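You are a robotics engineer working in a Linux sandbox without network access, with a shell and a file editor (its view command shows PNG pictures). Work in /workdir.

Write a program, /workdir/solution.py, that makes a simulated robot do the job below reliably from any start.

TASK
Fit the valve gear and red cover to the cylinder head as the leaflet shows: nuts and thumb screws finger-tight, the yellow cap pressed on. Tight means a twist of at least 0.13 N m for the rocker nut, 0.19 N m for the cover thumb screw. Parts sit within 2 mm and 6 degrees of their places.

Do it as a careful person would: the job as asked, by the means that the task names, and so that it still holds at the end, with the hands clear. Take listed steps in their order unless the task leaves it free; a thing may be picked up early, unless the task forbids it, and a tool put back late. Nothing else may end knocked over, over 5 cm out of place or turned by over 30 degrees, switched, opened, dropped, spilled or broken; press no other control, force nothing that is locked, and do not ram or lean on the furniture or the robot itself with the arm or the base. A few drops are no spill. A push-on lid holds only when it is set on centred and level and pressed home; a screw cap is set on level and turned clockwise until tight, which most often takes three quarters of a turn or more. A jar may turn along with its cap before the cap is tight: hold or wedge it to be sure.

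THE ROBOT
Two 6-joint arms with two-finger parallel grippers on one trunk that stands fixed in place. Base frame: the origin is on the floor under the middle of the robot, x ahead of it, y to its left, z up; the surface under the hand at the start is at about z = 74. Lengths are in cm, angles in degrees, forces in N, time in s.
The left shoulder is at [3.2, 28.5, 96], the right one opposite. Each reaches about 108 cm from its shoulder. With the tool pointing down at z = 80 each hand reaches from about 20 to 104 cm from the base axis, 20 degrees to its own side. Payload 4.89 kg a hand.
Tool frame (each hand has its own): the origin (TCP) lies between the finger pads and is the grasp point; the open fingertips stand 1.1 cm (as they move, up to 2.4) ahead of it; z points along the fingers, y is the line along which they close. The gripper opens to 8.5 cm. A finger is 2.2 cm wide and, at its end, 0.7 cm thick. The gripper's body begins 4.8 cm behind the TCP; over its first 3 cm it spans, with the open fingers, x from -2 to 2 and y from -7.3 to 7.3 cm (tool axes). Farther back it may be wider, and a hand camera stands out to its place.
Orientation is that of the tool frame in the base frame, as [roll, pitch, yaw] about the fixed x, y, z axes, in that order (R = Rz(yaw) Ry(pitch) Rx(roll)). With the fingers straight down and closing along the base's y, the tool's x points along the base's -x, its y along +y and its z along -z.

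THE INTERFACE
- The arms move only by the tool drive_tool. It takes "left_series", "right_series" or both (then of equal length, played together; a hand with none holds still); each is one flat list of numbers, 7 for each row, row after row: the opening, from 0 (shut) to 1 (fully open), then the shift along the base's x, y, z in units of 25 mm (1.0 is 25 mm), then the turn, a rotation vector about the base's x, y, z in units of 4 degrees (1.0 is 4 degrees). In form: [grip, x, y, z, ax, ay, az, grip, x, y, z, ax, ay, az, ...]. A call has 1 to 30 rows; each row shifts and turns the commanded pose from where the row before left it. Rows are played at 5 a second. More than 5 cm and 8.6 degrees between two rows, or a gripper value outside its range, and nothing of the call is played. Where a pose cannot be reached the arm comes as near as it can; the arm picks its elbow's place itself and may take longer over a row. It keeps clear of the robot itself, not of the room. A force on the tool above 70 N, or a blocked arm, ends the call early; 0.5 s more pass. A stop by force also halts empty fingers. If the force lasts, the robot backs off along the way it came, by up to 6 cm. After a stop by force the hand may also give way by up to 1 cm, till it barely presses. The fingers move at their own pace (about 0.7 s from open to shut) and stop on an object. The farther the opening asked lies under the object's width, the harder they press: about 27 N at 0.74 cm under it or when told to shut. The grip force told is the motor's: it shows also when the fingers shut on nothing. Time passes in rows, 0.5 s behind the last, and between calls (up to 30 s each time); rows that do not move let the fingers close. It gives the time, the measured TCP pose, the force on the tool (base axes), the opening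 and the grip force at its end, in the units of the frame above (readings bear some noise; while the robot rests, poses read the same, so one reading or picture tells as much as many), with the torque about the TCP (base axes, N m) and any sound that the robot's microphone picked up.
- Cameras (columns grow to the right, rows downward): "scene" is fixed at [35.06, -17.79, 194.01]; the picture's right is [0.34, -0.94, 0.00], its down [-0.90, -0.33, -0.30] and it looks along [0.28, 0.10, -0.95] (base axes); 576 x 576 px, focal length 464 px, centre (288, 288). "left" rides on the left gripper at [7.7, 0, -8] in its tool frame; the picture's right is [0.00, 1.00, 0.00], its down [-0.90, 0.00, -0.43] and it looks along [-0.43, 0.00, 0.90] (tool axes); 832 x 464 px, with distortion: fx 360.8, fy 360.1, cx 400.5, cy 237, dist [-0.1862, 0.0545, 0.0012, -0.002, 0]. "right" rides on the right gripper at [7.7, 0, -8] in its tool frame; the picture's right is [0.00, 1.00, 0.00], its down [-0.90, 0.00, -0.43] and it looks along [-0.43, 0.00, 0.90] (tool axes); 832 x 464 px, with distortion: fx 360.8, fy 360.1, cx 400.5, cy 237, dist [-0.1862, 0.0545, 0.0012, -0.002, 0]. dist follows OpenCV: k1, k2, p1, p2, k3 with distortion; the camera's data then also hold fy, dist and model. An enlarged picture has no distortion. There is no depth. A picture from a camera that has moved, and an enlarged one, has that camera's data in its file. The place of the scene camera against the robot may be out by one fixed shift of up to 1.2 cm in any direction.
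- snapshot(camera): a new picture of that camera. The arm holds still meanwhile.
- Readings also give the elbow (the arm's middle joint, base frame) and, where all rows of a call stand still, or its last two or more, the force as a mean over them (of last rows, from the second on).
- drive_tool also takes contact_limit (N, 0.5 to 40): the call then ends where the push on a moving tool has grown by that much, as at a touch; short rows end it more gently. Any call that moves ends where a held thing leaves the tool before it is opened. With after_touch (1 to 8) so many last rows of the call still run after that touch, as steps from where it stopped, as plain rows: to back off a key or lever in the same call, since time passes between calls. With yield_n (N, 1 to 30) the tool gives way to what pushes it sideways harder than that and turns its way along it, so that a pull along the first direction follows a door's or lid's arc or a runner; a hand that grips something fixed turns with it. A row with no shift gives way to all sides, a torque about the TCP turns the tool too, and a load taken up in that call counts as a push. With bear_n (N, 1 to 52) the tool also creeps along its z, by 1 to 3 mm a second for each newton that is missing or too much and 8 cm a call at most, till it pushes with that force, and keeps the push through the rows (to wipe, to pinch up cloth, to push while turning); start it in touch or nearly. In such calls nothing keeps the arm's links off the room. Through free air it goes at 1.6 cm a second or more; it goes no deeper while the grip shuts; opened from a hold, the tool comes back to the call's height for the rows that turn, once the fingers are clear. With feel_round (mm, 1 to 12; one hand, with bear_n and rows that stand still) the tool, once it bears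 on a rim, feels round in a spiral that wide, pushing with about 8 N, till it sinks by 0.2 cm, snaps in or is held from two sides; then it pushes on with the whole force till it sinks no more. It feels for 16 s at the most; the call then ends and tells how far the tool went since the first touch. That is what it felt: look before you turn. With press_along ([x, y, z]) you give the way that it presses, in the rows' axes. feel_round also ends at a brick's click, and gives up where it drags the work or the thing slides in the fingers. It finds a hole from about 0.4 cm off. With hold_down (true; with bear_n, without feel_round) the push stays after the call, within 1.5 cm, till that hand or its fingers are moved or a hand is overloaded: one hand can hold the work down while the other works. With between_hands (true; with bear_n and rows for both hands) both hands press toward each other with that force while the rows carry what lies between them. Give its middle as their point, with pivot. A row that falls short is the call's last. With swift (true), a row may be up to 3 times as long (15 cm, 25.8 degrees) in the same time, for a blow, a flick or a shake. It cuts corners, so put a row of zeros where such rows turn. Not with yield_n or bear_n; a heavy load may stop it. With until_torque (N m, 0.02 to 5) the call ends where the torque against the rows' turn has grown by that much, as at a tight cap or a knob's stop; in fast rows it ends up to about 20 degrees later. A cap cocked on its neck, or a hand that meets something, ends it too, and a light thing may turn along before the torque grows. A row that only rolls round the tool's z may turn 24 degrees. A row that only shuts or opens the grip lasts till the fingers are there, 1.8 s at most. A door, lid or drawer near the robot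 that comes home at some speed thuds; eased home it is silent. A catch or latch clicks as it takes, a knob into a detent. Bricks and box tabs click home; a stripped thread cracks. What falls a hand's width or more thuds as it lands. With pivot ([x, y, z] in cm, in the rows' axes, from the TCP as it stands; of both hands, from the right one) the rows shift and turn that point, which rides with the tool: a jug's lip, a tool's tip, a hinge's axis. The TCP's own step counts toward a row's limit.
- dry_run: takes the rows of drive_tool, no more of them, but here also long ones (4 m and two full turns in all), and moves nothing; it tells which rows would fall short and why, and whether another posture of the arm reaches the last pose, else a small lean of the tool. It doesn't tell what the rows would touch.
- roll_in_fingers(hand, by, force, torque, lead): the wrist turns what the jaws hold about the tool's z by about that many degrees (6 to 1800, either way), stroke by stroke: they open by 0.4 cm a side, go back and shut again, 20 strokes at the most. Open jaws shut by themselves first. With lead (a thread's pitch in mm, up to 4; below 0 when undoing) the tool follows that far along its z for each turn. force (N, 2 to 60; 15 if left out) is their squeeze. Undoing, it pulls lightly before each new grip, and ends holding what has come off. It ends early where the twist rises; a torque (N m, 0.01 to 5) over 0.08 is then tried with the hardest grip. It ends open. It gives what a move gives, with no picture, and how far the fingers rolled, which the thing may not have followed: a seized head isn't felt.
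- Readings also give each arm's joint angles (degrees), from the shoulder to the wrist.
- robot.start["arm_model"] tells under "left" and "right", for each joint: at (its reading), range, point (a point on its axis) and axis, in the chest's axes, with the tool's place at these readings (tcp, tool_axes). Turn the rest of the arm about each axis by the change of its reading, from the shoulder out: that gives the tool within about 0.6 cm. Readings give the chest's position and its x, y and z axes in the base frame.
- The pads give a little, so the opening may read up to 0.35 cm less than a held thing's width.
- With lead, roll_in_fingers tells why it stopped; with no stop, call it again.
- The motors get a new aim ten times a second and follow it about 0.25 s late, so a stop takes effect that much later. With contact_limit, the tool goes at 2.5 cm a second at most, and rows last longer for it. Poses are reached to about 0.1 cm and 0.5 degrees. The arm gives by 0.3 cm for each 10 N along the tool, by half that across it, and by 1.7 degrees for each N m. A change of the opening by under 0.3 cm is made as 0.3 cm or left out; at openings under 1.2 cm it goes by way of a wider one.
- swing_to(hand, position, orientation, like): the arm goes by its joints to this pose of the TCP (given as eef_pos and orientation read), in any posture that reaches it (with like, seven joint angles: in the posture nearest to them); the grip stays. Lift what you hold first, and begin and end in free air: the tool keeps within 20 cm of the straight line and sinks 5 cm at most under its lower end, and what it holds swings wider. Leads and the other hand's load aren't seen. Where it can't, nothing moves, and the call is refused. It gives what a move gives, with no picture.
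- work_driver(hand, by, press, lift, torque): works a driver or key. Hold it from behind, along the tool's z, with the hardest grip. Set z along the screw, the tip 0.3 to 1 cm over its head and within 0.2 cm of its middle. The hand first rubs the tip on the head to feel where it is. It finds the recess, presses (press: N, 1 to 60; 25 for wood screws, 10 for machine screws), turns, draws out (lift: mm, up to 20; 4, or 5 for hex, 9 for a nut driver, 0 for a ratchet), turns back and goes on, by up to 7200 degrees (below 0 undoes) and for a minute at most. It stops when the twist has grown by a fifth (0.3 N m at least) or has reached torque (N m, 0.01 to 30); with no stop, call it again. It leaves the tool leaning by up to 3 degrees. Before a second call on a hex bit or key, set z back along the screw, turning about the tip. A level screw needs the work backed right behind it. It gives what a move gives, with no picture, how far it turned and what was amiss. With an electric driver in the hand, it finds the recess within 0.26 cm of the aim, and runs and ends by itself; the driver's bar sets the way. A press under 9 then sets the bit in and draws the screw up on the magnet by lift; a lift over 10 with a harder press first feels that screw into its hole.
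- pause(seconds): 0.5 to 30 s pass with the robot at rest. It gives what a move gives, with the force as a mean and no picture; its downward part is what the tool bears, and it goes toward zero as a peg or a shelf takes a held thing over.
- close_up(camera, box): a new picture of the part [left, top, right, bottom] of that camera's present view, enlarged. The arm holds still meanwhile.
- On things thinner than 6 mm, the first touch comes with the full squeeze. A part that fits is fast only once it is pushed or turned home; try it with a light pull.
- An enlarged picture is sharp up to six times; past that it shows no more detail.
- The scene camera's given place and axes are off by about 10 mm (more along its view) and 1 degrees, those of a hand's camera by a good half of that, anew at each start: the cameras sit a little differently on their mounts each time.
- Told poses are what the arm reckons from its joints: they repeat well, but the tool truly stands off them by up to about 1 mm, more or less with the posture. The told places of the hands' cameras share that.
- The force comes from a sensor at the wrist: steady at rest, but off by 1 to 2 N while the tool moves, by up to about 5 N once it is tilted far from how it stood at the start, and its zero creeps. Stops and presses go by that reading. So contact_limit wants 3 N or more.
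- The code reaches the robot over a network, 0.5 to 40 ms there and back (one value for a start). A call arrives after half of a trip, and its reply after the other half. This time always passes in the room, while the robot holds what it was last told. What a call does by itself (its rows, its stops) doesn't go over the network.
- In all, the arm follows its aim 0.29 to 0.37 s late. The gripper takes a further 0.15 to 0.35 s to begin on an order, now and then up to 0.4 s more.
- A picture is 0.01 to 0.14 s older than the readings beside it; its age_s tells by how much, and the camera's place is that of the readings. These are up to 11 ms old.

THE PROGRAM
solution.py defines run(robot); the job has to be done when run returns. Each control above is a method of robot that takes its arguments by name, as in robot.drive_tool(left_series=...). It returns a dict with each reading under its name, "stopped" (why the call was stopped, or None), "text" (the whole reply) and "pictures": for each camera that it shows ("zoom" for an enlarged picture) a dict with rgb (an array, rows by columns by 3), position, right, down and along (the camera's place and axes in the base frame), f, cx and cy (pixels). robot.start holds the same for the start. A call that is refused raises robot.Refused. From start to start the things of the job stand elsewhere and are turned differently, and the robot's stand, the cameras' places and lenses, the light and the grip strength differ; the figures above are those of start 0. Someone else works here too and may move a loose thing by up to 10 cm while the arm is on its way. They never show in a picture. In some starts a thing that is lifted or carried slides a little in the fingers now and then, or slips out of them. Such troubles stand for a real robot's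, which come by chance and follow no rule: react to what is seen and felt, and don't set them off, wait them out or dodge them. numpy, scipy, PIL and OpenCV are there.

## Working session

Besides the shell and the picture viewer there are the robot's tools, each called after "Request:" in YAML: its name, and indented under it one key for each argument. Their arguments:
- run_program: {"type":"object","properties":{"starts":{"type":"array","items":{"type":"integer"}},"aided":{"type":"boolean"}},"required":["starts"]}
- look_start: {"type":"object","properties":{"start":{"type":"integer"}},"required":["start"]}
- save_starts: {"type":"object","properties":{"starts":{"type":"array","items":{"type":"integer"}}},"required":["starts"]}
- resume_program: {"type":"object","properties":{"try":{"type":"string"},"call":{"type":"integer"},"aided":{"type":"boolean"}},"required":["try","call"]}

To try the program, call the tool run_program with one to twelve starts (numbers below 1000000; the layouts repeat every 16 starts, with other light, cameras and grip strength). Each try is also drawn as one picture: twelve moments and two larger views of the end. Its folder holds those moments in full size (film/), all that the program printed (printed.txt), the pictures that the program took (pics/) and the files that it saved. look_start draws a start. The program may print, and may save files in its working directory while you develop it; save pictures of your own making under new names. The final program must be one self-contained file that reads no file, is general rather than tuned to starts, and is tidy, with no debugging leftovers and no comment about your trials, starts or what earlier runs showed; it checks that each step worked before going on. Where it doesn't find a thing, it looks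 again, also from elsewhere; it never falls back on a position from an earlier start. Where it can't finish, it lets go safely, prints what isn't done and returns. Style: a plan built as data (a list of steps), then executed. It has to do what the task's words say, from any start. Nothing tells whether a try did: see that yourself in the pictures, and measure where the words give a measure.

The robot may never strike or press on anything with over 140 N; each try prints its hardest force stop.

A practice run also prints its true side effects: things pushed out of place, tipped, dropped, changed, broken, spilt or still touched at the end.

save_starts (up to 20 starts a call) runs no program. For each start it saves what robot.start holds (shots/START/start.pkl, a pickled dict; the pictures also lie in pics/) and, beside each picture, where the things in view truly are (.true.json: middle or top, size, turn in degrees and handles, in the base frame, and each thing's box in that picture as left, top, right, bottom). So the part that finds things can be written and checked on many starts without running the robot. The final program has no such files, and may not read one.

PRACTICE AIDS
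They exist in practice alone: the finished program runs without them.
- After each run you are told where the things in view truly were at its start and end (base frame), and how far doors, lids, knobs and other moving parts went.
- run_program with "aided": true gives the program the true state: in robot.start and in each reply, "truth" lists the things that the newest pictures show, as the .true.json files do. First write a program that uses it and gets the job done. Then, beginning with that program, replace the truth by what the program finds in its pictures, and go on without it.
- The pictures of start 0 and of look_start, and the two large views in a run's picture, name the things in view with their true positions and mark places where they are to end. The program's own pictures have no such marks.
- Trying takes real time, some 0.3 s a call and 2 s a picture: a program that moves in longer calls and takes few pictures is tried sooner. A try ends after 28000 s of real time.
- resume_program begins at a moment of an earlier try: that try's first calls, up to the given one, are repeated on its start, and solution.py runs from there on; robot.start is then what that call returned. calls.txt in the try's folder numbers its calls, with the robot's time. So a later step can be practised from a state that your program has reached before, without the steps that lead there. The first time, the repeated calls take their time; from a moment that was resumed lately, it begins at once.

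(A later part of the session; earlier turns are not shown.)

```bash
cd /workdir; cat src/50_bench* src/60_robot*
```

```text
# ---------------------------------------------------------------- what stands on the bench

AREA = np.array([(28, 110), (-70, 70)])
NEAR = np.array([(28, 104), (-62, 62)])        # where parts are sought
CELLS = grid(*(span(*ends, 1) for ends in AREA), [TABLE])
STOCK = {LEAFLET: 1, COVER: 1, BLOCK: 1, PUSHROD: 4, CAP: 1, ROCKER: 4, SCREW: 2, COLLAR: 4, NUT: 4}
PARTS = (CAP, ROCKER, SCREW, COLLAR, NUT, PUSHROD)


def blobs(cells, width):
    """The outlines (x, y) of those patches of marked cells that are at least so wide."""
    marked = cells.reshape(1 + np.ptp(AREA, axis=1)).astype(np.uint8)
    opened = cv2.morphologyEx(marked, cv2.MORPH_OPEN, np.ones((width, width)))
    outlines = cv2.findContours(opened, cv2.RETR_EXTERNAL, cv2.CHAIN_APPROX_SIMPLE)[0]
    return [(outline[:, 0, ::-1] + AREA[:, 0]).astype(np.float32) for outline in outlines]


def likeness(views, thing):
    """About 1 for a thing that is there, under 0.6 for one that is not."""
    edges, tints = judge(views, thing, 0.1)
    return edges / thing.shape.fair * min(1, 1.6 * tints)


def settle(views, thing, step, width=3):
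    """Fit the place and the yaw of a rough match closely, and score it."""
    thing = refine(views, home_in(views, thing, step, 0.06, width), (0.3, 0.3, 0, 0, 0, 5), (0.2, 0.12, 0.08))
    return replace(thing, score=likeness(views, thing))


class Bench:
    """What is known of the bench: its outline, and the things on it."""

    def __init__(self):
        self.head = None
        self.things = []
        self.outline = None
        self.doubted = []               # finds that did not bear a closer look, or could not be got at
        self.lost_at = None             # where a part last slipped out of a hand

    def others(self, *without):
        return [thing for thing in self.things if thing not in without]

    def obstacles(self, *without):
        return Obstacles(self.others(*without))

    def loose(self, shape):
        return [thing for thing in self.things if thing.shape is shape and not thing.seat]

    def lacking(self, shape):
        return STOCK[shape] - sum(thing.shape is shape for thing in self.things)

    def burdened(self, thing):
        """Whether another part leans on this thing or lies across it."""
        return any(other.propped and (not thing.propped or other.point[2] > thing.point[2])
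                   and Obstacles([thing]).gaps(other.skin).min() < 0.4
                   for shape in PARTS for other in self.loose(shape) if other is not thing and other.tilt > 1)

    @property
    def work(self):
        """What the next part goes onto: the head, or the cover once that is on."""
        return next((thing for thing in self.things if thing.shape is COVER and thing.seat), self.head)

    def place_work(self, pose):
        self.head.pose = pose
        for thing in self.things:
            if thing.seat:
                thing.pose = pose @ thing.seat

    def inside(self, points):
        """How far points lie within the outline of the mat."""
        return -(points[:, :2] @ self.outline[:, :2].T + self.outline[:, 2]).max(1)

    def guesses(self, views, shape, tilts, area=NEAR):
        """Where the views may show lacking things of a shape, lying with one of these tilts."""
        step, obstacles = np.clip(shape.radius / 18, 0.25, 0.9), self.obstacles()
        return [settle(views, guess, step / 2) for tilt in tilts if self.lacking(shape) for guess in search(
            views, shape, tilt, area, step, 2 * self.lacking(shape) + 3,
            lambda spots: (self.inside(spots) > 0) & (obstacles.gaps(spots) > 0))]

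    def discover(self, views, shapes, least):
        """Add the lacking things of these shapes that lie in their usual way and score at least so well."""
        bare = [view.without(self.things) for view in views]
        for guess in sorted((guess for shape in shapes for guess in self.guesses(bare, shape, shape.rests[:1])),
                            key=lambda thing: -thing.score):
            if guess.score - self.doubt(guess) > least and self.lacking(guess.shape) and likeness(bare, guess) > 0.6:
                self.things.append(guess)
                bare = [view.without([guess]) for view in bare]

    def doubt(self, thing):
        """How much to doubt a find: it has failed before, or it doubles another."""
        failures = sum(old.shape is thing.shape and np.linalg.norm(old.point - thing.point) < 2 for old in self.doubted)
        double = any(np.linalg.norm(old.point - thing.point) < 0.85 * pinch.width
                     for old in self.loose(thing.shape) for pinch in thing.shape.pinches[:1])
        return 0.25 * failures + double

    def suspects(self, views):
        """What might be the lacking parts, tumbled or propped up, the likeliest first."""
        def merit(thing):
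            afloat = thing.propped and self.obstacles().gaps(thing.skin).min() > 0.8
            far = 0 if self.lost_at is None else min(0.25, 0.01 * np.linalg.norm((thing.point - self.lost_at)[:2]))
            return thing.score - self.doubt(thing) - 0.4 * afloat - far

        bare = [view.without(self.things) for view in views]
        return sorted((guess for shape in PARTS for guess in self.guesses(bare, shape, (*shape.rests, *shape.leans))
                       if guess.score > 0.35), key=merit, reverse=True)

    def recognise(self, views, suspect):
        """Add the part that close views of a suspect show, however it lies."""
        bare, shape = [view.without(self.things, 0.1) for view in views], suspect.shape
        guesses = self.guesses(bare, shape, (*shape.rests, *shape.leans), suspect.point[:2, None] + (-2.5, 2.5))
        fits = [loosen(bare, guess) for guess in sorted(guesses, key=lambda thing: -thing.score)[:5]]
        fits = [fit if fit.propped else settle(bare, fit.toppled(), 0) for fit in fits if fit.corners[:, 2].min() > TABLE - 0.4]
        best = max(fits, key=lambda fit: likeness(bare, fit), default=None)
        if best and likeness(bare, best) > 0.7:
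            self.things.append(best)
        else:
            self.doubted.append(suspect)

    def discover_rods(self, views):
        """Add the pushrods that stand in the holes of their block."""
        rods = [Thing(PUSHROD, block.pose @ Pose((0, y, 0.6))) for block in self.loose(BLOCK) for y in BLOCK_HOLES]
        for rod in rods:
            rod.score = judge(views, rod, 0.1)[0]
        rods.sort(key=lambda rod: -rod.score)
        self.things += [rod for rod in rods[:self.lacking(PUSHROD)] if rod.score > 0.19]

    def add_clutter(self, views, width, height, apart):
        """Note as boxes whatever else covers the mat, so far apart from known things and their shadows."""
        covered = tint_share([view.without(self.things) for view in views], MAT, CELLS) < 0.3
        for outline in blobs(covered & (self.inside(CELLS) > 1) & (self.obstacles().gaps(CELLS, 9) > apart), width):
            centre, size, yaw = cv2.minAreaRect(outline)
            solid = box(*((-side / 2 - 0.5, side / 2 + 0.5) for side in size), (0, height))
            self.things.append(Thing(Shape("clutter", None, [solid], {}), Pose((*centre, TABLE), turn(yaw * Z))))

    def take_stock(self, views):
        """Find all that is not yet fitted anew, the big things first."""
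        self.things = [thing for thing in self.things if thing.seat or thing.shape in (HEAD, LEAFLET)]
        mat = np.vstack(blobs(tint_share(views, MAT, CELLS) > 0.5, 7))
        self.outline = ConvexHull(cv2.boxPoints(cv2.minAreaRect(mat))).equations
        for shape in (LEAFLET, COVER, BLOCK):
            self.discover(views, [shape], 0.62)
        self.discover_rods(views)
        self.add_clutter(views, 5, 14, 1)
        self.discover(views, PARTS, 0.85)


# ---------------------------------------------------------------- moving about and looking round

OVERVIEWS = ((54, 24, -25), (54, 5, 0), (44, 14, 0), (64, 14, -10))          # x, y and yaw, for the left arm
CALIBRATION_VIEWS = (                                                        # yaw, tilt, distance, sideways
    (0, 0, 34, 0), (0, 0, 28, 10), (0, -25, 26, 0), (0, 0, 26, -10), (35, 10, 28, 0), (80, -15, 26, 7), (125, 0, 24, 0),
    (60, 20, 30, -7), (0, 0, 21, 0), (-45, 20, 24, 0), (-90, 0, 34, -8), (-135, -10, 26, 5), (-175, 0, 22, 0))
SURVEYS = (                                                                  # x, y, yaw, tilt, distance
    ((46, 12, 0, 15, 40), (46, 38, 0, 15, 40), (68, 38, 0, 15, 40), (68, 12, 0, 15, 40), (88, 12, 0, 8, 40), (88, 38, 0, 8, 40)),
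    ((46, 6, 20, 5, 34), (46, 32, -20, 5, 34), (64, 44, -40, 10, 34), (62, 16, 60, 15, 34), (76, 4, 30, 25, 34),
     (80, 26, -30, 20, 34), (92, 20, 0, 0, 40), (90, 44, 0, 0, 40)))


class Scout:
    """Moves the arms about the bench, clear of all that is known, and finds things."""

    def __init__(self, robot):
        self.robot = robot
        self.arms = [Arm(robot, "left"), Arm(robot, "right")]
        self.bench = Bench()
        self.surveys = 0

    # ---- travel

    def clearance(self, arm, margin=1.5):
        """A test of whether the hand and its load stand clear in a pose."""
        obstacles, points = self.bench.obstacles(), gripper_skin(round(max(arm.opening, arm.asked), 1))
        if arm.load:
            points = np.vstack([points, arm.load.skin])

        def clear(pose):
            body = arm.body(pose, points)
            return arm.slack(pose) >= 0 and body[:, 2].min() > TABLE + margin and obstacles.gaps(body).min() > margin
        return clear

    def low_way(self, arm, goal):
        """The first part of the way to a high goal: it rises only where it must, so a load cannot fall far."""
        clear, poses = self.clearance(arm), [arm.aim]
        ahead = 3 * unit((goal.p - arm.aim.p) * (1, 1, 0) + 1e-9)
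        while poses[-1].p[2] < goal.p[2] - 2 and arm.slack(poses[-1].raised(2)) >= 0:
            level = arm.between(poses[-1], goal.raised(poses[-1].p[2] - goal.p[2]), 2.0)
            poses += takewhile(lambda pose: clear(pose) and clear(pose.shifted(ahead)), level)
            poses.append(poses[-1].raised(2 * (arm.slack(poses[-1].raised(2)) >= 0)))
        return poses[1:]

    def route(self, arm, goal):
        """The lowest way up, across and down to the goal that keeps the hand and its load clear."""
        clear = self.clearance(arm)

        def climb(pose, height):
            """Straight up as far as the arm reaches, and the rest of the way toward the shoulder."""
            top = pose
            while top.p[2] < height - 0.05 and arm.slack(top.raised(min(1, height - top.p[2]))) >= 0:
                top = top.raised(min(1, height - top.p[2]))
            inner = top.raised(height - top.p[2])
            for _ in range(20):
                if arm.slack(inner) < 0:
                    inner = inner.shifted(unit((arm.shoulder - inner.p) * (1, 1, 0)))
            return top, inner

        for extra in span(0, 30, 2):
            height = max(arm.aim.p[2], goal.p[2]) + extra
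            stops = [*climb(arm.aim, height), *climb(goal, height)[::-1]]
            if all(clear(pose) for a, b in zip(stops, stops[1:]) for pose in arm.between(a, b, 2.0)):
                return stops
        raise Trouble(f"the {arm.side} arm finds no clear way")

    def travel(self, arm, goal):
        """Take a hand to a pose in free air. The other arm makes room first."""
        for other in self.arms:
            if other is not arm and np.linalg.norm(other.pose.p - self.parking(other).p) > 2:
                self.follow(other, self.parking(other))
        self.follow(arm, goal)

    def follow(self, arm, goal):
        if arm.load and not arm.drive(self.low_way(arm, goal)):
            raise Trouble(f"the {arm.side} arm did not get through ({arm.stopped})")
        for stop in self.route(arm, goal) + [goal]:
            if stop.p[2] < min(arm.aim.p[2] - 1, 92):
                arm.go(stop, step=1.0, contact_limit=10)
            elif np.linalg.norm(stop.p - arm.aim.p) > 0.15 or not np.allclose(stop.R, arm.aim.R, atol=0.002):
                arm.go(stop, step=3.0 if arm.load else 4.5)

    @staticmethod
    def parking(arm):
        return Pose((42, 56 * arm.sign, 110), pointing_down(0))

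    def can_stand(self, arm, pose, margin=2.5):
        body = arm.body(pose, gripper_skin(FULL_OPENING))
        return arm.slack(pose) > 0.5 and self.bench.obstacles().gaps(body).min() > margin

    # ---- finding the head, and calibrating on it

    def find_head(self):
        for (x, y, yaw), arm in product(OVERVIEWS, self.arms):
            self.travel(arm, Pose((x, y * arm.sign, 114), pointing_down(yaw * arm.sign)))
            view = arm.look()
            arm.mat = view.mat_chroma()
            guesses = search([view], HEAD, 0, ((45, 92), (-30, 30)), 0.6, 8)
            head = max((home_in([view], guess, 0.3, 0.15, 5) for guess in guesses), key=lambda thing: thing.score)
            head = refine([view], head, (1, 1, 0.7, 0, 0, 3), (0.4, 0.3, 0.2))
            if judge([view], head, 0.15)[0] > 0.45:
                self.bench.head = head
                self.bench.things.append(head)
                return
        raise Trouble("the cylinder head was not found")

    def calibrate(self, arm):
        """Find how the camera sits on the hand, from views of the head from all sides."""
        head = self.bench.head
        for farther in (0, 4):
            arm.mount, views = CAMERA, []
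            for yaw, tilt, distance, sideways in CALIBRATION_VIEWS:
                axes = pointing_down(yaw * arm.sign, tilt)
                pose = arm.aimed(head.point + Z + sideways * arm.sign * axes[:, 1], distance + farther, axes)
                if self.can_stand(arm, pose):
                    self.travel(arm, pose)
                    views.append(arm.look(head.point + Z, 17))
                    if arm.mat is None:
                        arm.mat = arm.look().mat_chroma()
            if views and fit_mount(views, head):
                return
        raise Trouble(f"the {arm.side} camera could not be calibrated")

    # ---- finding the parts

    def lookout(self, arm, point, yaw, tilt, distance):
        """A pose high over the bench from which the camera sees a point, leaning outward if need be."""
        for less in range(0, 60, 4):
            pose = arm.aimed(point, distance + less / 4, pointing_down(yaw, tilt - less))
            pose = pose.raised(max(0, (98 if self.bench.loose(LEAFLET) else 104) - pose.p[2]))
            if self.can_stand(arm, pose):
                return pose
        return None

    def survey(self):
        """Look over the whole bench with both cameras, from other places than last time."""
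        views = []
        for arm in sorted(self.arms, key=lambda arm: abs(arm.pose.p[1])):
            arm.set_opening(FULL_OPENING)
            for x, y, yaw, tilt, distance in SURVEYS[self.surveys % len(SURVEYS)]:
                if pose := self.lookout(arm, np.array([x, y * arm.sign, TABLE]), yaw * arm.sign, tilt, distance):
                    self.travel(arm, pose)
                    views.append(arm.look())
        self.surveys += 1
        self.bench.take_stock(views)
        examined = []
        for suspect in self.bench.suspects(views):
            fresh = all(np.linalg.norm(suspect.point - old.point) > 2.5 for old in examined if old.shape is suspect.shape)
            if fresh and len(examined) < 5 and self.bench.lacking(suspect.shape):
                self.examine(suspect)
                examined.append(suspect)
        self.bench.add_clutter(views, 1, 2, 3)

    def examine(self, suspect):
        """Look at what may be a part from all sides."""
        arm, views = max(self.arms, key=lambda arm: arm.sign * suspect.point[1]), []
        for yaw in (110, 20, -70, -160):
            if pose := self.lookout(arm, suspect.middle, yaw * arm.sign, 10, 32):
                self.travel(arm, pose)
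                views.append(arm.look_at(suspect, 4))
        if views:
            self.bench.recognise(views, suspect)

    def get_ready(self):
        """Find the head, calibrate both cameras on it, and find the parts."""
        self.find_head()
        for arm in self.arms:
            self.calibrate(arm)
        while self.surveys < 3 and any(self.bench.lacking(shape) for shape in STOCK):
            self.survey()
```

```bash
cd /workdir; cat src/70_planning* 
```

```text
# ---------------------------------------------------------------- choosing how to hold and place a thing

LOOK = 8.0          # the height over a grasp from which a thing is first looked at
HOVER = 0.3         # allows for the fingers' sweep as they open over the mat


def grasps(thing):
    """Tool poses that pinch a thing as it lies and keep the fingertips off its support."""
    for pinch in thing.shape.pinches:
        point = thing.pose @ pinch.point
        for closing in pinch.closings @ thing.pose.R.T:
            room = min(pinch.drop, point[2] - TABLE - 0.15 - (pinch.width / 2 + 1.1) * abs(closing[2]))
            for tilt in range(-48, 49, 8) if abs(closing[2]) < 0.6 else ():
                axis = turn(tilt * closing) @ unit(closing * closing[2] - Z)
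                across = np.cross(closing, axis)
                for aside in (0, 0.35, 0.7, 0.9):           # toward the lower corner of the pads
                    depth = min(pinch.drop, (room - (1.1 - aside) * abs(across[2])) / -axis[2])
                    if depth > 0.5 * pinch.drop:
                        break
                if depth > 0.15:
                    back = finger_reach(pinch.width) - min(depth, pinch.past)
                    yield pinch, Pose(point + np.sign(across[2]) * aside * across - back * axis, np.c_[across, closing, axis])


def spins(shape, pose, step=15):
    """The poses in which a shape looks the same as in this one."""
    return [pose @ Pose(R=turn(angle * Z)) for angle in range(0, 360, shape.symmetry or step)]


def hovering(shape, poses):
    return [goal.raised(HOVER) for pose in poses for goal in spins(shape, pose, 30)]


def lean(tool):
    return angle_between(tool.axis, -Z)


def strain(arm, tool):
    """How awkward a pose is for an arm; infinite if it cannot get there from above."""
    slack = min(arm.slack(tool), arm.slack(tool.raised(LOOK)))
    if slack < 0.7 or any(np.linalg.norm(pose.p - tool.p) < 12 and np.linalg.norm(turn_vector(pose.R @ tool.R.T)) < 25
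                          for pose in arm.balked):
        return np.inf
    return (max(0, 1 - slack / 4) + (lean(tool) / 30) ** 2 + (tool.R[2, 1] / 0.25) ** 2 + (arm.roll(tool) / 130) ** 2
            + max(0, -arm.sign * tool.p[1] / 25) ** 2)


def crowding(arm, tool, opening, obstacles):
    """How near the hand comes to other things; infinite if it would touch them."""
    body = arm.body(tool, gripper_skin(opening))
    hand = body[len(gripper_skin(opening)) - len(HAND_SKIN):]
    gap = min(obstacles.gaps(body, 1.5).min(), obstacles.gaps(hand, 2.0).min() - 0.5, hand[:, 2].min() - TABLE - 0.8)
    return np.inf if gap < 0.1 or body[:, 2].min() < TABLE + 0.05 else 1.5 * (1 - gap / 1.5) ** 2


def best_placing(arm, load, pinch, goals, steepest, obstacles, bound=np.inf):
    """The cost and the goal that suit a load best; the goal is None if none costs under bound."""
    tools = [(goal @ load.inverse(), goal) for goal in goals]
    best = None
    for cost, tool, goal in sorted(((strain(arm, tool), tool, goal) for tool, goal in tools if lean(tool) < steepest),
                                   key=lambda option: option[0]):
        if cost >= bound:
            break
        cost += crowding(arm, tool, pinch.opening, obstacles)
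        if cost < bound:
            bound, best = cost, goal
    return bound, best


@dataclass
class Way:
    """A way to pick up a thing."""
    arm: Arm
    thing: Thing
    pinch: Pinch
    tool: Pose

    @property
    def load(self):
        """How the thing will sit in the closed fingers."""
        return self.tool.inverse() @ self.thing.pose @ Pose(R=turn(self.pinch.skew * Z))


def best_way(arms, thing, goals, steepest, obstacles, fitting):
    """The easiest way to take a thing so that it can be set down at one of the goals, or None.

    For fitting, a thing is held by its first pinch, with its foot in sight of the camera.
    """
    options = [(strain(arm, tool) + 1.0 * (pinch is not thing.shape.pinches[0]) + abs(pinch.skew) / 25, Way(arm, thing, pinch, tool))
               for (pinch, tool), arm in product(grasps(thing), arms)
               if not fitting or pinch is thing.shape.pinches[0] and (tool.inverse() @ thing.pose.p)[0] > -1.5]
    bound, best = np.inf, None
    for cost, way in sorted(options, key=lambda option: option[0]):
        if cost >= bound:
            break
        load = way.load
        if all(lean(goal @ load.inverse()) >= steepest for goal in goals):
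            continue
        cost += crowding(way.arm, way.tool, way.pinch.opening, obstacles)
        if cost < bound:
            eyes = [(way.tool.raised(height) @ way.arm.mount).p for height in (LOOK, 2)]
            cost += sum(2.0 for eye in eyes if not obstacles.in_sight(thing.point, eye))
            placing, goal = best_placing(way.arm, load, way.pinch, goals, steepest, obstacles, bound - cost)
            if goal:
                bound, best = cost + placing, way
    return best


def release_tilts(thing):
    """The tilts with which a thing may be let go, the best first; it drops the last bit into a rest."""
    rests = thing.shape.rests[:thing.shape.rests.index(thing.rest) + 1]
    return [rest + short * np.sign(thing.tilt - rest)
            for rest in rests for short in (0, 22) if short <= abs(thing.tilt - rest)]


def free_poses(bench, thing, tilt):
    """Poses with this tilt in which a thing can be left on a roomy patch of the mat, within easy reach."""
    spots, obstacles = grid(span(40, 70, 2), span(-44, 44, 2), [TABLE]), bench.obstacles(thing)
    room = np.minimum(obstacles.gaps(spots, 16), bench.inside(spots))
    merit = np.minimum(room, 8 + 0.5 * thing.shape.radius) - 0.02 * np.linalg.norm(spots - thing.point, axis=1)
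    poses = []
    for _ in range(3):
        spot = spots[merit.argmax()]
        merit[np.linalg.norm(spots - spot, axis=1) < 8] = -np.inf
        for sample, yaw in product(thing.shape.lying(tilt), range(0, 360, 30)):
            left = sample.moved(sample.pose.turned(turn(yaw * Z), sample.middle).shifted((spot - sample.middle) * (1, 1, 0)))
            if min(obstacles.gaps(left.skin).min(), bench.inside(left.corners).min()) > 1:
                poses.append(left.pose)
    return poses
```

```bash
cd /workdir; cat src/80_fitter*
```

```text
# ---------------------------------------------------------------- fitting the parts

def sight_load(arm):
    """See how the load sits in the fingers, where it may have slid, twisted or swung."""
    held, view = arm.held, arm.look_at(arm.held, 1.0)
    shape, (across, closing, along) = ROD_TIP if held.shape is PUSHROD else held.shape, arm.pose.R.T
    slender, step = shape in (ROD_TIP, SCREW), yaw_step(shape, 0.1)
    angles = step * np.arange(-12, 13)[abs(step * np.arange(-12, 13)) < 28]
    turns = [turn(twist * along + swing * closing) @ held.pose.R
             for twist in (angles if shape in (ROCKER, COVER, SCREW) else [0]) for swing in angles]
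    slides = np.zeros(1) if shape is ROD_TIP else span(-0.6, 0.6, 0.1)
    spots, spokes = held.point + slides[:, None] * across, np.vstack(shape.solids) - shape.mark * Z
    sweeps = np.array([np.linalg.norm(spokes @ (axes - held.pose.R).T, axis=1).max() for axes in turns])
    scores = match([view], shape, turns, spots, 0.04 if shape is ROD_TIP else 0.08)[0]
    k, j = np.unravel_index(np.argmax(scores - 0.15 * np.sqrt(np.hypot(sweeps[:, None], slides))), scores.shape)
    seen = Thing(shape, Pose(spots[j] - shape.mark * turns[k][:, 2], turns[k]))
    spread = (0.1, 0.1, 0.02, *[2 if slender else 0.7] * 3)
    seen = refine([view], seen, spread, (0.15, 0.1, 0.06), turn_onto(Z, unit(seen.point - view.camera.p)))
    arm.load = held.moved(arm.pose.inverse() @ seen.pose)


class Fitter(Scout):
    """Picks up the parts and fits them."""

    begun = None                    # the step whose part was last carried toward its seat
    rolled, snapped = 0, False      # how far that part has been turned, and whether it was heard to snap

    # ---- picking up

    def sight(self, arm, thing, reach):
        """Look at a loose thing once more, and better its pose."""
        if thing.shape is PUSHROD and thing.tilt < 1:
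            return self.sight_rod(arm, thing)
        seen = settle([arm.look_at(thing, reach + 0.7).without(self.bench.others(thing), 0.1)], thing, reach / 5, 5)
        if seen.score < 0.5:
            self.bench.doubted.append(thing)
            raise Trouble(f"a {thing.shape.name} is not where it was")
        shift, thing.pose = np.abs(seen.corners - thing.corners).max(), seen.pose
        if shift > 0.8:
            raise Moved(f"a {thing.shape.name} lies a little elsewhere")

    def sight_rod(self, arm, rod):
        """A standing pushrod mirrors the wood, so it is placed by its block."""
        block = self.bench.loose(BLOCK)[0]
        seen = settle([arm.look(rod.pose @ (3 * Z), 14)], block, 0.15)
        if seen.score < 0.35:
            raise Trouble("the pushrod block is not where it was")
        rod.pose = seen.pose @ block.pose.inverse() @ rod.pose
        block.pose = seen.pose

    def take(self, way):
        arm, thing, pinch = way.arm, way.thing, way.pinch
        hold, squared = thing.pose.inverse() @ way.tool, way.load.R
        arm.set_opening(pinch.opening)
        self.travel(arm, way.tool.raised(LOOK))
        self.sight(arm, thing, 1.2)
        arm.go((thing.pose @ hold).raised(2.5), 0.5, contact_limit=8)
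        self.sight(arm, thing, 0.5)
        tool = thing.pose @ hold
        arm.trim(tool.raised(2.5))
        if arm.feel_down(tool.p[2], 0.3) and arm.pose.p[2] > tool.p[2] + 0.25:
            raise Trouble(f"the fingers touched something on their way to a {thing.shape.name}")
        arm.drive([arm.aim])
        self.sight(arm, thing, 0.3)
        if not arm.close_on(pinch):
            raise Trouble(f"the fingers did not close on the {thing.shape.name}")
        self.bench.things.remove(thing)
        load = arm.pose.inverse() @ thing.pose
        load = load.turned(squared @ load.R.T, load @ pinch.point)
        arm.load = thing.moved(load.shifted(-(load @ pinch.point) * Y))
        arm.go(arm.aim.raised(4), 1.5, rest=0)

    # ---- setting down

    def let_go(self, arm):
        """Open the fingers and lift them off the load; gives the thing as it was left."""
        thing, arm.load = arm.held, None
        self.bench.things.append(thing)
        arm.set_opening(arm.opening + 0.9)
        arm.go(arm.aim.raised(5), 1.5)
        return thing

    def set_aside(self, arm, poses):
        """Put the load down on the mat in one of these poses; tells whether there was a way to."""
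        goal = best_placing(arm, arm.load.pose, arm.pinch, hovering(arm.load.shape, poses), 75, self.bench.obstacles())[1]
        if goal:
            self.begun = None
            self.travel(arm, (goal @ arm.load.pose.inverse()).raised(2.5))
            sight_load(arm)
            arm.feel_down(arm.pose.p[2] - 4)
            thing = self.let_go(arm)
            thing.pose = thing.toppled().pose
        return bool(goal)

    def way_to_fit(self, step, thing, pose):
        """How a thing that lay in this pose could be taken when its step comes, or None."""
        if pose is thing.pose and self.bench.burdened(thing):
            return None
        others = self.bench.others(thing)
        if step.shape in (SCREW, CAP):
            others = [other.moved(self.bench.head.pose) if other.shape is COVER else other for other in others]
        return best_way(self.arms, thing.moved(pose), self.seats(step), step.steepest, Obstacles(others), fitting=True)

    def make_way(self, step, things):
        """Move or right one of the things so that it can be taken for the step, or else a part that lies beside them."""
        gaps = {other: Obstacles(things).gaps(other.skin, 8).min() for other in self.bench.others(*things)
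                if other.shape in PARTS and not other.seat and (other.shape is not PUSHROD or other.tilt > 1)}
        for thing in things + sorted((other for other in gaps if gaps[other] < 6), key=gaps.get):
            for tilt in [] if self.bench.burdened(thing) else release_tilts(thing):
                poses = [pose for pose in free_poses(self.bench, thing, tilt)
                         if thing in gaps or tilt != thing.shape.rests[0] or self.way_to_fit(step, thing, pose)]
                if way := best_way(self.arms, thing, hovering(thing.shape, poses), 70, self.bench.obstacles(thing), fitting=False):
                    self.take(way)
                    if not self.set_aside(way.arm, poses):
                        raise Moved(f"the {thing.shape.name} is not held as it should be")
                    return True
        return False

    # ---- putting in place

    def sight_work(self, arm, point):
        """Better the pose of the head, as this camera sees it from here."""
        work = self.bench.work
        hiding = [thing for thing in self.bench.things if thing.seat and work.shape is HEAD]
        view = arm.look(point, 16).without(hiding + ([arm.held] if arm.load else []), 0.15)
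        seen = refine([view], work, (0.15, 0.15, 0, 0, 0, 0.3), (0.2, 0.1, 0.06, 0.04))
        if judge([view], seen, 0.1)[0] > 0.25:
            self.bench.place_work(seen.pose)

    def seats(self, step):
        return spins(step.shape, (self.bench.head.pose @ Pose(step.seat)).raised(step.proud))

    def line_up(self, arm, step):
        """Bring the load straight over its seat. Gives the tool's height with the load at rest there."""
        goal = best_placing(arm, arm.load.pose, arm.pinch, self.seats(step), step.steepest + 12, self.bench.obstacles())[1]
        if not goal:
            raise Trouble(f"the {step.shape.name} cannot be fitted as it is held")
        hover = step.entry - step.proud + 1.6
        tool = (goal @ arm.load.pose.inverse()).raised(hover)
        faint = step.shape is PUSHROD           # its tip shows only while the hole is not behind it
        self.travel(arm, tool.shifted(1.8 * faint * tool.R[:, 1]))
        for count in range(3):
            if count == 0 or not faint:
                sight_load(arm)
            self.sight_work(arm, goal.p + step.entry * Z)
            held = arm.held
            goal = min(self.seats(step), key=lambda seat: np.linalg.norm(turn_vector(seat.R @ held.pose.R.T)))
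            if step.shape.symmetry < 90:
                goal = Pose(goal.p, turn_onto(held.pose.axis, Z) @ held.pose.R)
            tool = goal @ arm.load.pose.inverse()
            if step.shape not in (PUSHROD, SCREW) and lean(tool) > 5:
                raise Moved(f"the {step.shape.name} has swung in the fingers")
            arm.trim(tool.raised(hover))
            if np.abs(arm.held.corners - held.corners).max() < 0.35:
                break
        return tool.p[2]

    def insert(self, arm, step):
        """Lower the load until it rests where it should, feeling for the way in if it stands on a rim."""
        for _ in range(3):
            height = self.line_up(arm, step)
            hover = arm.aim
            arm.feel_down(height - 0.7)
            if arm.pose.p[2] > height + 0.3:
                self.snapped = "snap" in arm.bear(8, 1, feel_round=3)
                arm.feel_down(height - 0.7)
            if self.snapped or abs(arm.pose.p[2] - height) < 0.3:
                return
            arm.go(arm.aim.raised(hover.p[2] - arm.aim.p[2]), 0.5)
        raise Trouble(f"the {step.shape.name} does not go into its place")

    def grip_in_place(self, step, thing):
        """Come straight down round a part that rests on its seat. Gives the arm, if it has got hold of it."""
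        pinch, seats = step.shape.pinches[0], self.seats(step)
        hold = Pose((pinch.height + finger_reach(pinch.width) - min(pinch.drop, 0.7)) * Z, pointing_down(0))
        options = [(*best_placing(arm, hold.inverse(), pinch, seats, 2, self.bench.obstacles(thing)), arm) for arm in self.arms]
        _, seat, arm = min(options, key=lambda option: option[0])
        if not seat:
            raise Trouble(f"the seat of the {step.shape.name} cannot be reached")
        arm.set_opening(pinch.opening)
        self.travel(arm, (seat @ hold).raised(4))
        self.sight_work(arm, seat.p + step.entry * Z)
        tool = Pose(self.seats(step)[0].p, seat.R) @ hold
        arm.trim(tool.raised(4))
        if arm.feel_down(tool.p[2], 0.3) and arm.pose.p[2] > tool.p[2] + 0.25 or not arm.close_on(pinch):
            arm.go(arm.aim.raised(5), 1.5)
            return None
        self.bench.things = self.bench.others(thing)
        arm.load = Thing(step.shape, hold.inverse())
        return arm

    def inspect(self, arm, thing, step, felt=False):
        """See that a part sits in its place, and note it as fitted; one that was felt there need not show well."""
        thing.pose = self.bench.head.pose @ Pose(step.seat)
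        view = arm.look_at(thing).without(self.bench.others(thing), 0)
        turns = [turn(yaw * Z) @ thing.pose.R for yaw in span(-30, 30, 2)]
        seen = best_poses([view], thing.shape, turns, thing.point + grid(*[(-0.1, 0, 0.1)] * 2, [0]), 0.15, 1)[0]
        seen = refine([view], seen, (0.05, 0.05, 0, 0, 0, 2), (0.12, 0.08))
        shows = judge([view], seen, 0.1)[0] > 0.4 * thing.shape.fair
        if shows and thing.shape is ROCKER and abs(wrap(seen.pose.yaw - thing.pose.yaw)) > 4:
            thing.pose, self.begun = seen.pose, None
            raise Moved("the rocker sits askew")
        if not (shows or felt):
            raise Trouble(f"the {step.shape.name} does not show in its place")
        thing.seat = Pose(step.seat)

    # ---- the ways to finish a part that the hand holds on its seat; each gives the arm and the part

    def leave(self, arm, step):
        return arm, self.let_go(arm)

    def tighten(self, arm, step):
        """Roll the part between the fingers until it has run down its thread and is tight."""
        if lean(arm.pose) > 3 and not (arm := self.grip_in_place(step, self.let_go(arm))):
            raise Trouble(f"the {step.shape.name} does not stand in its hole")
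        thing, arm.load = arm.held, None
        self.bench.things.append(thing)
        for _ in range(3):
            self.rolled += arm.roll_by(1800, torque=step.twist, lead=step.lead)
            if tight := "twist" in arm.stopped and self.rolled > 1440:
                break
        arm.go(arm.aim.raised(5), 1.5)
        if not tight:
            raise Trouble(f"the {step.shape.name} does not run down tight")
        return arm, thing

    def press(self, arm, step):
        """Push the cap with the shut fingertips until it snaps home."""
        thing = self.let_go(arm)
        arm.set_opening(0)
        arm.feel_down(arm.pose.p[2] - 5)
        self.snapped = self.snapped or any("snap" in arm.bear(force, 3) for force in (32, 48))
        arm.go(arm.aim.raised(4), 1.5)
        arm.set_opening(FULL_OPENING)
        if not self.snapped:
            raise Trouble("the cap did not snap home")
        return arm, thing

    # ---- what a step of the plan does; each tells whether the step is done

    def fit(self, step):
        """Take one of the loose parts and fit it, or bring one to where it can be taken."""
        seat = self.seats(step)[0]
        if self.begun is step and (arm := self.grip_in_place(step, None)):
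            self.inspect(*step.finish(self, arm, step), step, felt=True)
            return True
        self.begun, self.rolled, self.snapped = None, 0, False
        things = sorted(self.bench.loose(step.shape), key=lambda thing: np.linalg.norm(thing.point - seat.p))
        if not things:
            raise Trouble(f"no {step.shape.name} is in sight")
        for thing in things:
            if way := self.way_to_fit(step, thing, thing.pose):
                self.take(replace(way, thing=thing))
                self.begun = step
                self.insert(way.arm, step)
                self.inspect(*step.finish(self, way.arm, step), step)
                return True
        if not self.make_way(step, things):
            self.bench.doubted += things
            raise Trouble(f"there is no way to take a {step.shape.name}")
        return False

    def lay_ready(self, step):
        """Move those parts that the fitted cover would be in the way of."""
        if self.bench.lacking(step.shape):
            raise Trouble(f"a {step.shape.name} is not in sight")
        return not any(self.make_way(step, [thing]) for thing in self.bench.loose(step.shape)
                       if not self.way_to_fit(step, thing, thing.pose))

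    def free_hands(self):
        """Get both hands empty and clear of the bench."""
        for arm in self.arms:
            if arm.pose.p[2] < 95:
                arm.move(arm.aim.raised(6), 1.5, rest=2)
            if arm.load and not any(self.set_aside(arm, free_poses(self.bench, arm.held, tilt)) for tilt in release_tilts(arm.held)):
                raise Trouble(f"there is no room to put the {arm.load.shape.name} down")

    def carry_out(self, step):
        """Do a step; after any trouble, free the hands, look again and try anew."""
        trouble = None
        for _ in range(14):
            try:
                if trouble:
                    self.free_hands()
                    if not isinstance(trouble, Moved):
                        self.survey()
                trouble = None
                if step.do(self, step):
                    return
            except Trouble as error:
                print(f"Trying again: {error}.")
                trouble = error
                if isinstance(error, Slipped):
                    self.bench.lost_at = error.place
        raise Trouble(f"the {step.shape.name} took too many tries")

    def withdraw(self):
        """Leave the hands empty and well clear; a load that finds no free patch is lowered where it is."""
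        for arm in self.arms:
            with suppress(Trouble):
                self.free_hands()
            with suppress(Trouble):
                if arm.load:
                    arm.feel_down(TABLE)
                    self.let_go(arm)
                self.follow(arm, self.parking(arm))


# ---------------------------------------------------------------- the plan

@dataclass
class Step:
    shape: Shape
    seat: tuple                 # where its foot ends, in the head's frame
    entry: float                # how far over the seat it comes to its hole or stud
    finish: Callable = Fitter.leave
    steepest: float = 2         # how far the tool may lean when it sets the part in
    proud: float = 0.0          # how far over the seat it rests until it is screwed or pressed home
    twist: float = 0.0
    lead: float = 0.0           # mm a turn
    do: Callable = Fitter.fit


CLOSING = (
    [Step(SCREW, (0, y, 0), 7.5, Fitter.tighten, steepest=65, proud=0.65, twist=0.28, lead=1.0) for y in BOSSES]
    + [Step(CAP, (0, 0, 8.55), 1.25, Fitter.press, proud=0.2)])
PLAN = (
    [Step(PUSHROD, (HOLE_X, y, -4.4), 4.4, steepest=55) for y in STATIONS]
    + [Step(ROCKER, (STUD_X, y, 2.5), 3.35) for y in STATIONS]
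    + [Step(COLLAR, (STUD_X, y, 4.0), 1.85) for y in STATIONS]
    + [Step(NUT, (STUD_X, y, 5.0), 0.85, Fitter.tighten, proud=0.72, twist=0.2, lead=1.25) for y in STATIONS]
    + [replace(step, do=Fitter.lay_ready) for step in CLOSING[1:]]
    + [Step(COVER, (0, 0, 0), 6.5)]
    + CLOSING)


def run(robot):
    fitter, steps = Fitter(robot), list(PLAN)
    try:
        fitter.get_ready()
        while steps:
            fitter.carry_out(steps[0])
            steps.pop(0)
        print("All parts are fitted.")
    except (Trouble, robot.Refused) as trouble:
        print(f"Stopped: {trouble}. Not fitted: {', '.join(step.shape.name for step in steps if step.do is Fitter.fit)}.")
    fitter.withdraw()
```

```bash
cd /workdir/dev; cat dbg.py off.py o7.py o9.py p1.py crop.py ed.py v.py; ls ../runs | tail -20
```

```text
# ---- debug wrapper (development only)
import pickle as _pk, time as _time, io as _io, base64 as _b64, sys as _sys
np.set_printoptions(precision=2,suppress=True,linewidth=200)
TAG=['']; NV=[0]; NC=[0]; RESUME=None; UNTIL=99; TRUTH=[None]
_SH={s.name:s for s in (HEAD,*STOCK)}
def _trace(*a):
    with open('trace.txt','a') as f: print(*a,file=f)
def _log(e):
    with open('log.pkl','ab') as f: _pk.dump(e,f)
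_vinit=View.__init__
def _view(self,picture,arm,close):
    _vinit(self,picture,arm,close)
    who=[f.f_code.co_name for f in (_sys._getframe(k) for k in (2,3,4))]
    who=[w for w in who if w not in('look','look_at','_w','_inspect')][0]
    _log(dict(tag=TAG[0]+who,close=close,side=arm.side,p=arm.pose.p,R=arm.pose.R,opening=arm.opening,mount=(arm.mount.p,arm.mount.R),mat=arm.mat,
        pic={k:v for k,v in picture.items() if k!='rgb'},png=cv2.imencode('.png',self.rgb,[cv2.IMWRITE_PNG_COMPRESSION,1])[1]))
    self.index=NV[0]; NV[0]+=1; _trace('  view',self.index,who)
View.__init__=_view
_refine=refine
def refine(views,thing,*a,**k):
    out=_refine(views,thing,*a,**k); name=thing.shape.name; P=out.pose
    if len(views)==1 or _sys._getframe(2).f_code.co_name=='sight':
        with open('fits.pkl','ab') as f: _pk.dump((views[-1].index,name,P.p,P.R),f)
        if TAG[0]:
            _trace('    fit',name,P.p,'yaw %.1f axis'%P.yaw,P.axis,'moved',P.p-thing.pose.p,'edges %.2f'%judge(views,out,.1)[0])
    return out
_sl=sight_load
def sight_load(arm):
    a=arm.load; _sl(arm); b=arm.load; d=np.abs(a.corners-b.corners).max()
    _trace('    load',b.point,'shift',b.point-a.point,'turn',turn_vector(b.pose.R@a.pose.R.T).round(1))
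    if d>.25: print('  slide',a.shape.name,NV[0]-1,b.point-a.point,turn_vector(b.pose.R@a.pose.R.T).round(1))
class _Proxy:
    def __init__(s,robot): s._r=robot; s.start=robot.start; s.Refused=robot.Refused
    def __getattr__(s,name):
        def call(**k):
            NC[0]+=1
            r=getattr(s._r,name)(**k)
            if r.get('truth'): TRUTH[0]=r['truth']
            if name not in('close_up','snapshot'):
                side=k.get('hand') or ('left' if 'left_series' in k else 'right')
                rows=np.reshape(k.get(side+'_series',np.zeros(7)),(-1,7))
                _trace(NC[0],name[:5],side[0],len(rows),np.round(rows[:,1:4].sum(0)*2.5,2),{a:b for a,b in k.items() if 'series' not in a and a!='hand'} or '',
                    '->',r[side+'_eef_pos'],r[side+'_orientation'],'F',r[side+'_wrist_force'],'M',r[side+'_moment'],'w',r[side+'_grip_width'],(r['stopped'] or '')[:60],
                    *[l for l in r['text'].split('\n') if ':' in l and not l.startswith(('left','right','chest','time','stopped'))],'t',r['time_s'])
            return r
        return call
class _P(_pk.Pickler):
    def persistent_id(s,o):
        if isinstance(o,_Proxy): return 'robot'
        if isinstance(o,Shape) and _SH.get(o.name) is o: return o.name
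        if isinstance(o,Step): return next(k for k,p in enumerate(PLAN) if p is o)
        if isinstance(o,Pinch): return next((sh.name,k) for sh in _SH.values() for k,p in enumerate(sh.pinches) if p is o)
        if isinstance(o,type) and globals().get(o.__name__) is o and o.__module__==Pose.__module__: return ('class',o.__name__,0)
def _load(data,robot):
    class U(_pk.Unpickler):
        def persistent_load(s,i):
            if i=='robot': return robot
            if isinstance(i,int): return PLAN[i]
            if isinstance(i,tuple): return globals()[i[1]] if len(i)==3 else _SH[i[0]].pinches[i[1]]
            return _SH[i]
    return U(_io.BytesIO(data)).load()
def _save(fitter,k):
    with open(f'state_{k:02d}.pkl','wb') as f: _P(f,protocol=4).dump((fitter,k,NC[0]))
class _Done(BaseException): pass
_fit=Fitter.carry_out
def _w(self,step):
    k=next(i for i,s in enumerate(PLAN) if s is step); _save(self,k)
    if k>=UNTIL: raise _Done
    TAG[0]=f'{k}:'; _trace('==== step',k,step.shape.name,'call',NC[0]); print(f'[{k} c{NC[0]} v{NV[0]}]',end=' ')
    return _fit(self,step)
_sv=Scout.survey
def _survey(self):
    _sv(self); b=self.bench; print('(survey c%d v%d lacks %s)'%(NC[0],NV[0],' '.join(s.name for s in STOCK for _ in range(b.lacking(s)))),end=' ')
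    _trace('   stock',*['\n      %s %s %s %.2f'%(t.shape.name,t.point,t.pose.axis if t.tilt>1 else '',t.score) for t in b.things if t.shape.pinches and not t.seat])
    if TRUTH[0]: _trace('   truth',*['\n      %s'%({k:v for k,v in t.items() if k in ('name','centre','size','turn')},) for t in TRUTH[0]])
Scout.survey=_survey
Fitter.carry_out=_w
_run=run
def run(robot):
    global Fitter
    robot=_Proxy(robot)
    try:
        if RESUME:
            fitter,k,NC[0]=_load(_b64.b64decode(RESUME),robot)
            _resume(fitter,k)
        else: _run(robot)
    except _Done: print('stopped for debugging at call',NC[0])
def _resume(fitter,k):
    for step in PLAN[k:]: fitter.carry_out(step)
    _save(fitter,len(PLAN))
    fitter.withdraw()
_ins=Fitter.inspect
def _inspect(self,arm,thing,step,felt=False):
    try: return _ins(self,arm,thing,step,felt)
    finally: _trace('   inspected',step.shape.name,'rolled',self.rolled,'felt',felt)
Fitter.inspect=_inspect
import os,sys,glob,pickle,json,time,types
sys.path.insert(0,'/workdir/dev')
exec(''.join(open(f).read() for f in sorted(glob.glob('/workdir/src/[0-9]*.py'))))
from sheet import sheet
np.set_printoptions(precision=2,suppress=True,linewidth=200)
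class Fake:
    def __init__(s,n): s.start=pickle.load(open(f'/workdir/shots/{n}/start.pkl','rb'))
def start_views(n):
    r=Fake(n); out=[]
    for side in('left','right'):
        A=Arm(r,side); p=dict(r.start['pictures'][side])
        K=np.array([[p['f'],0,p['cx']],[0,p['fy'],p['cy']],[0,0,1]]); K2=np.array([[400,0,416],[0,400,280],[0,0,1.]])
        p['rgb']=cv2.undistort(p['rgb'],K,np.array(p['dist']),None,K2); p.update(f=400,cx=416,cy=280); out.append(View(p,A,False)); A.mat=out[-1].mat_chroma()
    return out
def records(run):
    with open(f'/workdir/runs/{run}/log.pkl','rb') as f:
        while True:
            try: yield pickle.load(f)
            except EOFError: return
def run_views(run,tags=None,idx=None):
    r=Fake(0); arms={s:Arm(r,s) for s in('left','right')}; out=[]
    for i,e in enumerate(records(run)):
        if (tags is None or any(e['tag'].startswith(t) for t in tags)) and (idx is None or i in idx):
            A=arms[e['side']]; A.pose=Pose(e['p'],e['R']); A.opening=e['opening']; A.mount=Pose(*e['mount']); A.mat=e['mat']
            v=View(dict(e['pic'],rgb=cv2.imdecode(e['png'],1)),A,e.get('close',not e['tag'].endswith(('survey','find_head')))); v.tag=e['tag']; v.index=i; out.append(v)
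    return out
def truth(n):
    seen={}
    for k in (n%16,n%16+16):
      for c in('scene','left','right'):
        for t in json.load(open(f'/workdir/shots/{k}/pics/000_{c}.true.json'))['things']: seen[(t['name'],tuple(t['centre']))]=t
    return list(seen.values())
def show(view,things=(),k=1,mask=False,label=None):
    im=cv2.resize(view.rgb[:,:,::-1],None,fx=k,fy=k,interpolation=cv2.INTER_CUBIC)
    if mask: im[cv2.resize(np.minimum(view.depths,999),im.shape[1::-1])<900,0]=200
    for t in things:
        u,n,v,_=view.trace(t.shape.edges,t.pose.R,t.pose.p[None])
        for q in u[v]: cv2.circle(im,(int(((q.real+.5)*k-.5)*16),int(((q.imag+.5)*k-.5)*16)),14,(0,255,0),-1,cv2.LINE_AA,4)
    cv2.putText(im,label or f"{getattr(view,'index','')} {getattr(view,'tag','')}",(5,22),0,.8,(0,255,255),2)
    return im
from o5 import *
for run in RUNS:
    n=int(run.split('start')[1])
    if sys.argv[1:] and str(n) not in sys.argv[1:]: continue
    V,head=load(run); B=Bench(); B.things=[head]; print(n,end=' '); t0=time.time(); B.take_stock(V); things=B.things; print('\n  ',*[sh.name[-4:]+':'+','.join(str(round(100*t.score)) for t in things if t.shape is sh) for sh in STOCK],round(time.time()-t0),end='s ')
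    err=[(round(min(np.linalg.norm((u.pose@(.6*X if u.shape is ROCKER else 0*X))[:2]-t['centre'][:2]) for u in things),2),t['name'],t['centre']) for t in truth(n) if t['name']!='pushrod']
    print('err',max(err) if max(err)[0]>.25 else max(err)[0],flush=True)
    pickle.dump(([(t.shape.name,t.pose.p,t.pose.R,t.shape.solids) for t in things],B.outline),open(f'/workdir/view/things{n}.pkl','wb'))
from o6 import *
SH={s.name:s for s in (HEAD,LEAFLET,BLOCK,PUSHROD,ROCKER,COLLAR,NUT,COVER,SCREW,CAP)}
def things(n): return [Thing(SH.get(a) or Shape(a,None,so,{}),Pose(p,R)) for a,p,R,so in pickle.load(open(f'/workdir/view/things{n}.pkl','rb'))[0]]
def rn(n): return [r for r in RUNS if r.endswith(f'start{n}')][0]
if __name__=='__main__':
    ims=[]
    for r in RUNS:
        n=int(r.split('start')[1]); im=ortho(load(r)[0],1.)
        px=lambda P:np.c_[(YS[-1]-P[:,1])/CELL,(XS[-1]-P[:,0])/CELL].round().astype(np.int32)
        for t in things(n):
            col=(0,0,255) if t.shape is SCREW else (255,0,255) if t.shape.name=='clutter' else (255,255,0)
            if t.shape not in (HEAD,COVER,BLOCK):
                for so in t.shape.solids[:1 if t.shape is LEAFLET else 9]: cv2.polylines(im,[cv2.convexHull(px(t.pose@so))],True,col,1)
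        eq=pickle.load(open(f'/workdir/view/things{n}.pkl','rb'))[1]; d=(CELLS@eq[:,:2].T+eq[:,2]).max(1).reshape(len(XS),len(YS))[::-1,::-1]; im[abs(d)<.15]=(0,255,0)
        ims.append(cv2.putText(im,str(n),(5,20),0,.7,(0,255,255),2))
    sheet(ims,'/workdir/view/a.png',3)
from o9 import *
def bench(n):
    b=Bench(); b.things=things(n); b.head=[t for t in b.things if t.shape is HEAD][0]
    b.outline=pickle.load(open(f'/workdir/view/things{n}.pkl','rb'))[1]; return b
class Dry(Fitter):
    def take(s,way):
        s.way=way; t=way.thing; arm=way.arm; arm.aim=arm.pose=way.tool.raised(4); s.bench.things.remove(t)
        arm.load=t.moved(way.load); arm.pinch=way.pinch; arm.opening=way.pinch.width; arm.asked=0
        s.msg=f'{t.shape.name:12s} {t.point.round(1)} {arm.side[0]} lean {lean(way.tool):.0f} roll {arm.roll(way.tool):.0f} pinch {way.pinch.width} {way.pinch.skew} at {arm.load.pose@(way.pinch.height*Z)}'
    def put(s,arm,goal,h):
        tool=goal@arm.load.pose.inverse(); st=s.route(arm,tool.raised(h)); t=arm.load.moved(goal); s.bench.things.append(t); arm.load=None
        s.msg+=f' -> lean {lean(tool):.0f} up {st[1].p[2]:.0f}'; return t
    def set_aside(s,arm,poses):
        goal=best_placing(arm,arm.load.pose,arm.pinch,hovering(arm.load.shape,poses),75,s.bench.obstacles())[1]
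        s.put(arm,goal.raised(-.3),2.8); print('RELAY',s.msg,goal.p.round(),f'{time.time()-s.t0:.1f}s')
    def insert(s,arm,step):
        goal=best_placing(arm,arm.load.pose,arm.pinch,s.seats(step),step.steepest+12,s.bench.obstacles())[1]
        t=s.put(arm,goal,step.entry-step.proud+1.6); t.seat=Pose(step.seat); s.bench.place_work(s.bench.head.pose)
        if lean(s.way.tool)>1 or time.time()-s.t0>4: print('     ',s.msg,f'{time.time()-s.t0:.1f}s')
if __name__=='__main__':
  for n in map(int,sys.argv[1:]):
    f=Dry(Fake(n)); f.bench=bench(n); print('==',n,f.bench.head.pose.p,flush=True)
    for step in PLAN:
        step=replace(step,finish=lambda *a:0)
        try:
            for k in range(4):
                f.begun=None
                f.t0=time.time()
                if step.do(f,step): break
            else: print('LOOP',step.shape.name)
        except Trouble as e:
            print('FAIL',e,[t.point.round(1) for t in f.bench.loose(step.shape)],f'{time.time()-f.t0:.1f}s')
            for a in f.arms: a.load=None
from v import *
def crop(v,p,cm,px=250,things=()):
    (u,),(ok,)=v.project(np.array([p],float)); d=(v.camera.inverse()@np.array(p))[2]; h=cm/2*v.f/d
    if not ok: return None
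    k=px/(2*h); M=np.array([[k,0,px/2-k*u.real],[0,k,px/2-k*u.imag]])
    im=cv2.warpAffine(np.ascontiguousarray(v.rgb[:,:,::-1]),M,(px,px),flags=cv2.INTER_CUBIC)
    for t in things:
        q,n,vis,_=v.trace(t.shape.edges,t.pose.R,t.pose.p[None])
        for z in q[vis]: cv2.circle(im,(int((k*(z.real-u.real)+px/2)*16),int((k*(z.imag-u.imag)+px/2)*16)),12,(0,255,0),-1,cv2.LINE_AA,4)
    cv2.putText(im,str(v.index),(3,14),0,.5,(0,255,255),1); return im
def tile(ims,cols,path='/workdir/view/a.png'):
    ims=[i for i in ims if i is not None]; ims+=[ims[0]*0]*(-len(ims)%cols)
    cv2.imwrite(path,np.vstack([np.hstack(ims[k:k+cols]) for k in range(0,len(ims),cols)]))
def edit(path,*pairs):
    path='/workdir/'+path; s=open(path).read()
    for a,b in pairs:
        if isinstance(a,tuple):
            i=s.index(a[0]); j=s.index(a[1],i) if a[1] else len(s); s=s[:i]+b+s[j:]
        else:
            assert s.count(a)==1,(path,a,s.count(a)); s=s.replace(a,b)
    open(path,'w').write(s)
# v.py RUN idx... : sheet of views with the last fits drawn
from off import *
SH={s.name:s for s in (HEAD,LEAFLET,BLOCK,PUSHROD,ROCKER,COLLAR,NUT,COVER,SCREW,CAP)}
def fits(run):
    out={}
    with open(f'/workdir/runs/{run}/fits.pkl','rb') as f:
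        while True:
            try: i,n,p,R=pickle.load(f)
            except EOFError: return out
            if n in SH: out.setdefault(i,{})[n]=Thing(SH[n],Pose(p,R))
def full(run): return run if os.path.isdir(f'/workdir/runs/{run}') else os.path.basename(glob.glob(f'/workdir/runs/{run}*')[0])
if __name__=='__main__':
    run=full(sys.argv[1]); idx=[]
    for a in sys.argv[2:]:
        if a[0].isdigit(): idx+=list(range(int(a.split('-')[0]),int(a.split('-')[-1])+1))
    F=fits(run); ims=[]
    for v in run_views(run,idx=idx):
        im=show(v,[] if 'raw' in sys.argv else F.get(v.index,{}).values(),mask='mask' in sys.argv)
        if 'crop' in sys.argv:
            h,w=im.shape[:2]; im=np.ascontiguousarray(im[:,(w-h)//2:(w+h)//2]); cv2.putText(im,f'{v.index} {v.tag}',(5,h-10),0,.8,(0,255,255),2)
        ims.append(im)
    cols=next((int(a[1:]) for a in sys.argv if a[0]=='c' and a[1:].isdigit()),3)
    sheet(ims,'/workdir/view/a.png',cols)
021_start43
021_start44
021_start45
021_start46
021_start47
022_start32
022_start41
022_start42
023_start49
023_start50
023_start51
023_start52
023_start53
023_start54
023_start55
023_start56
023_start59
023_start60
023_start61
023_start62
```

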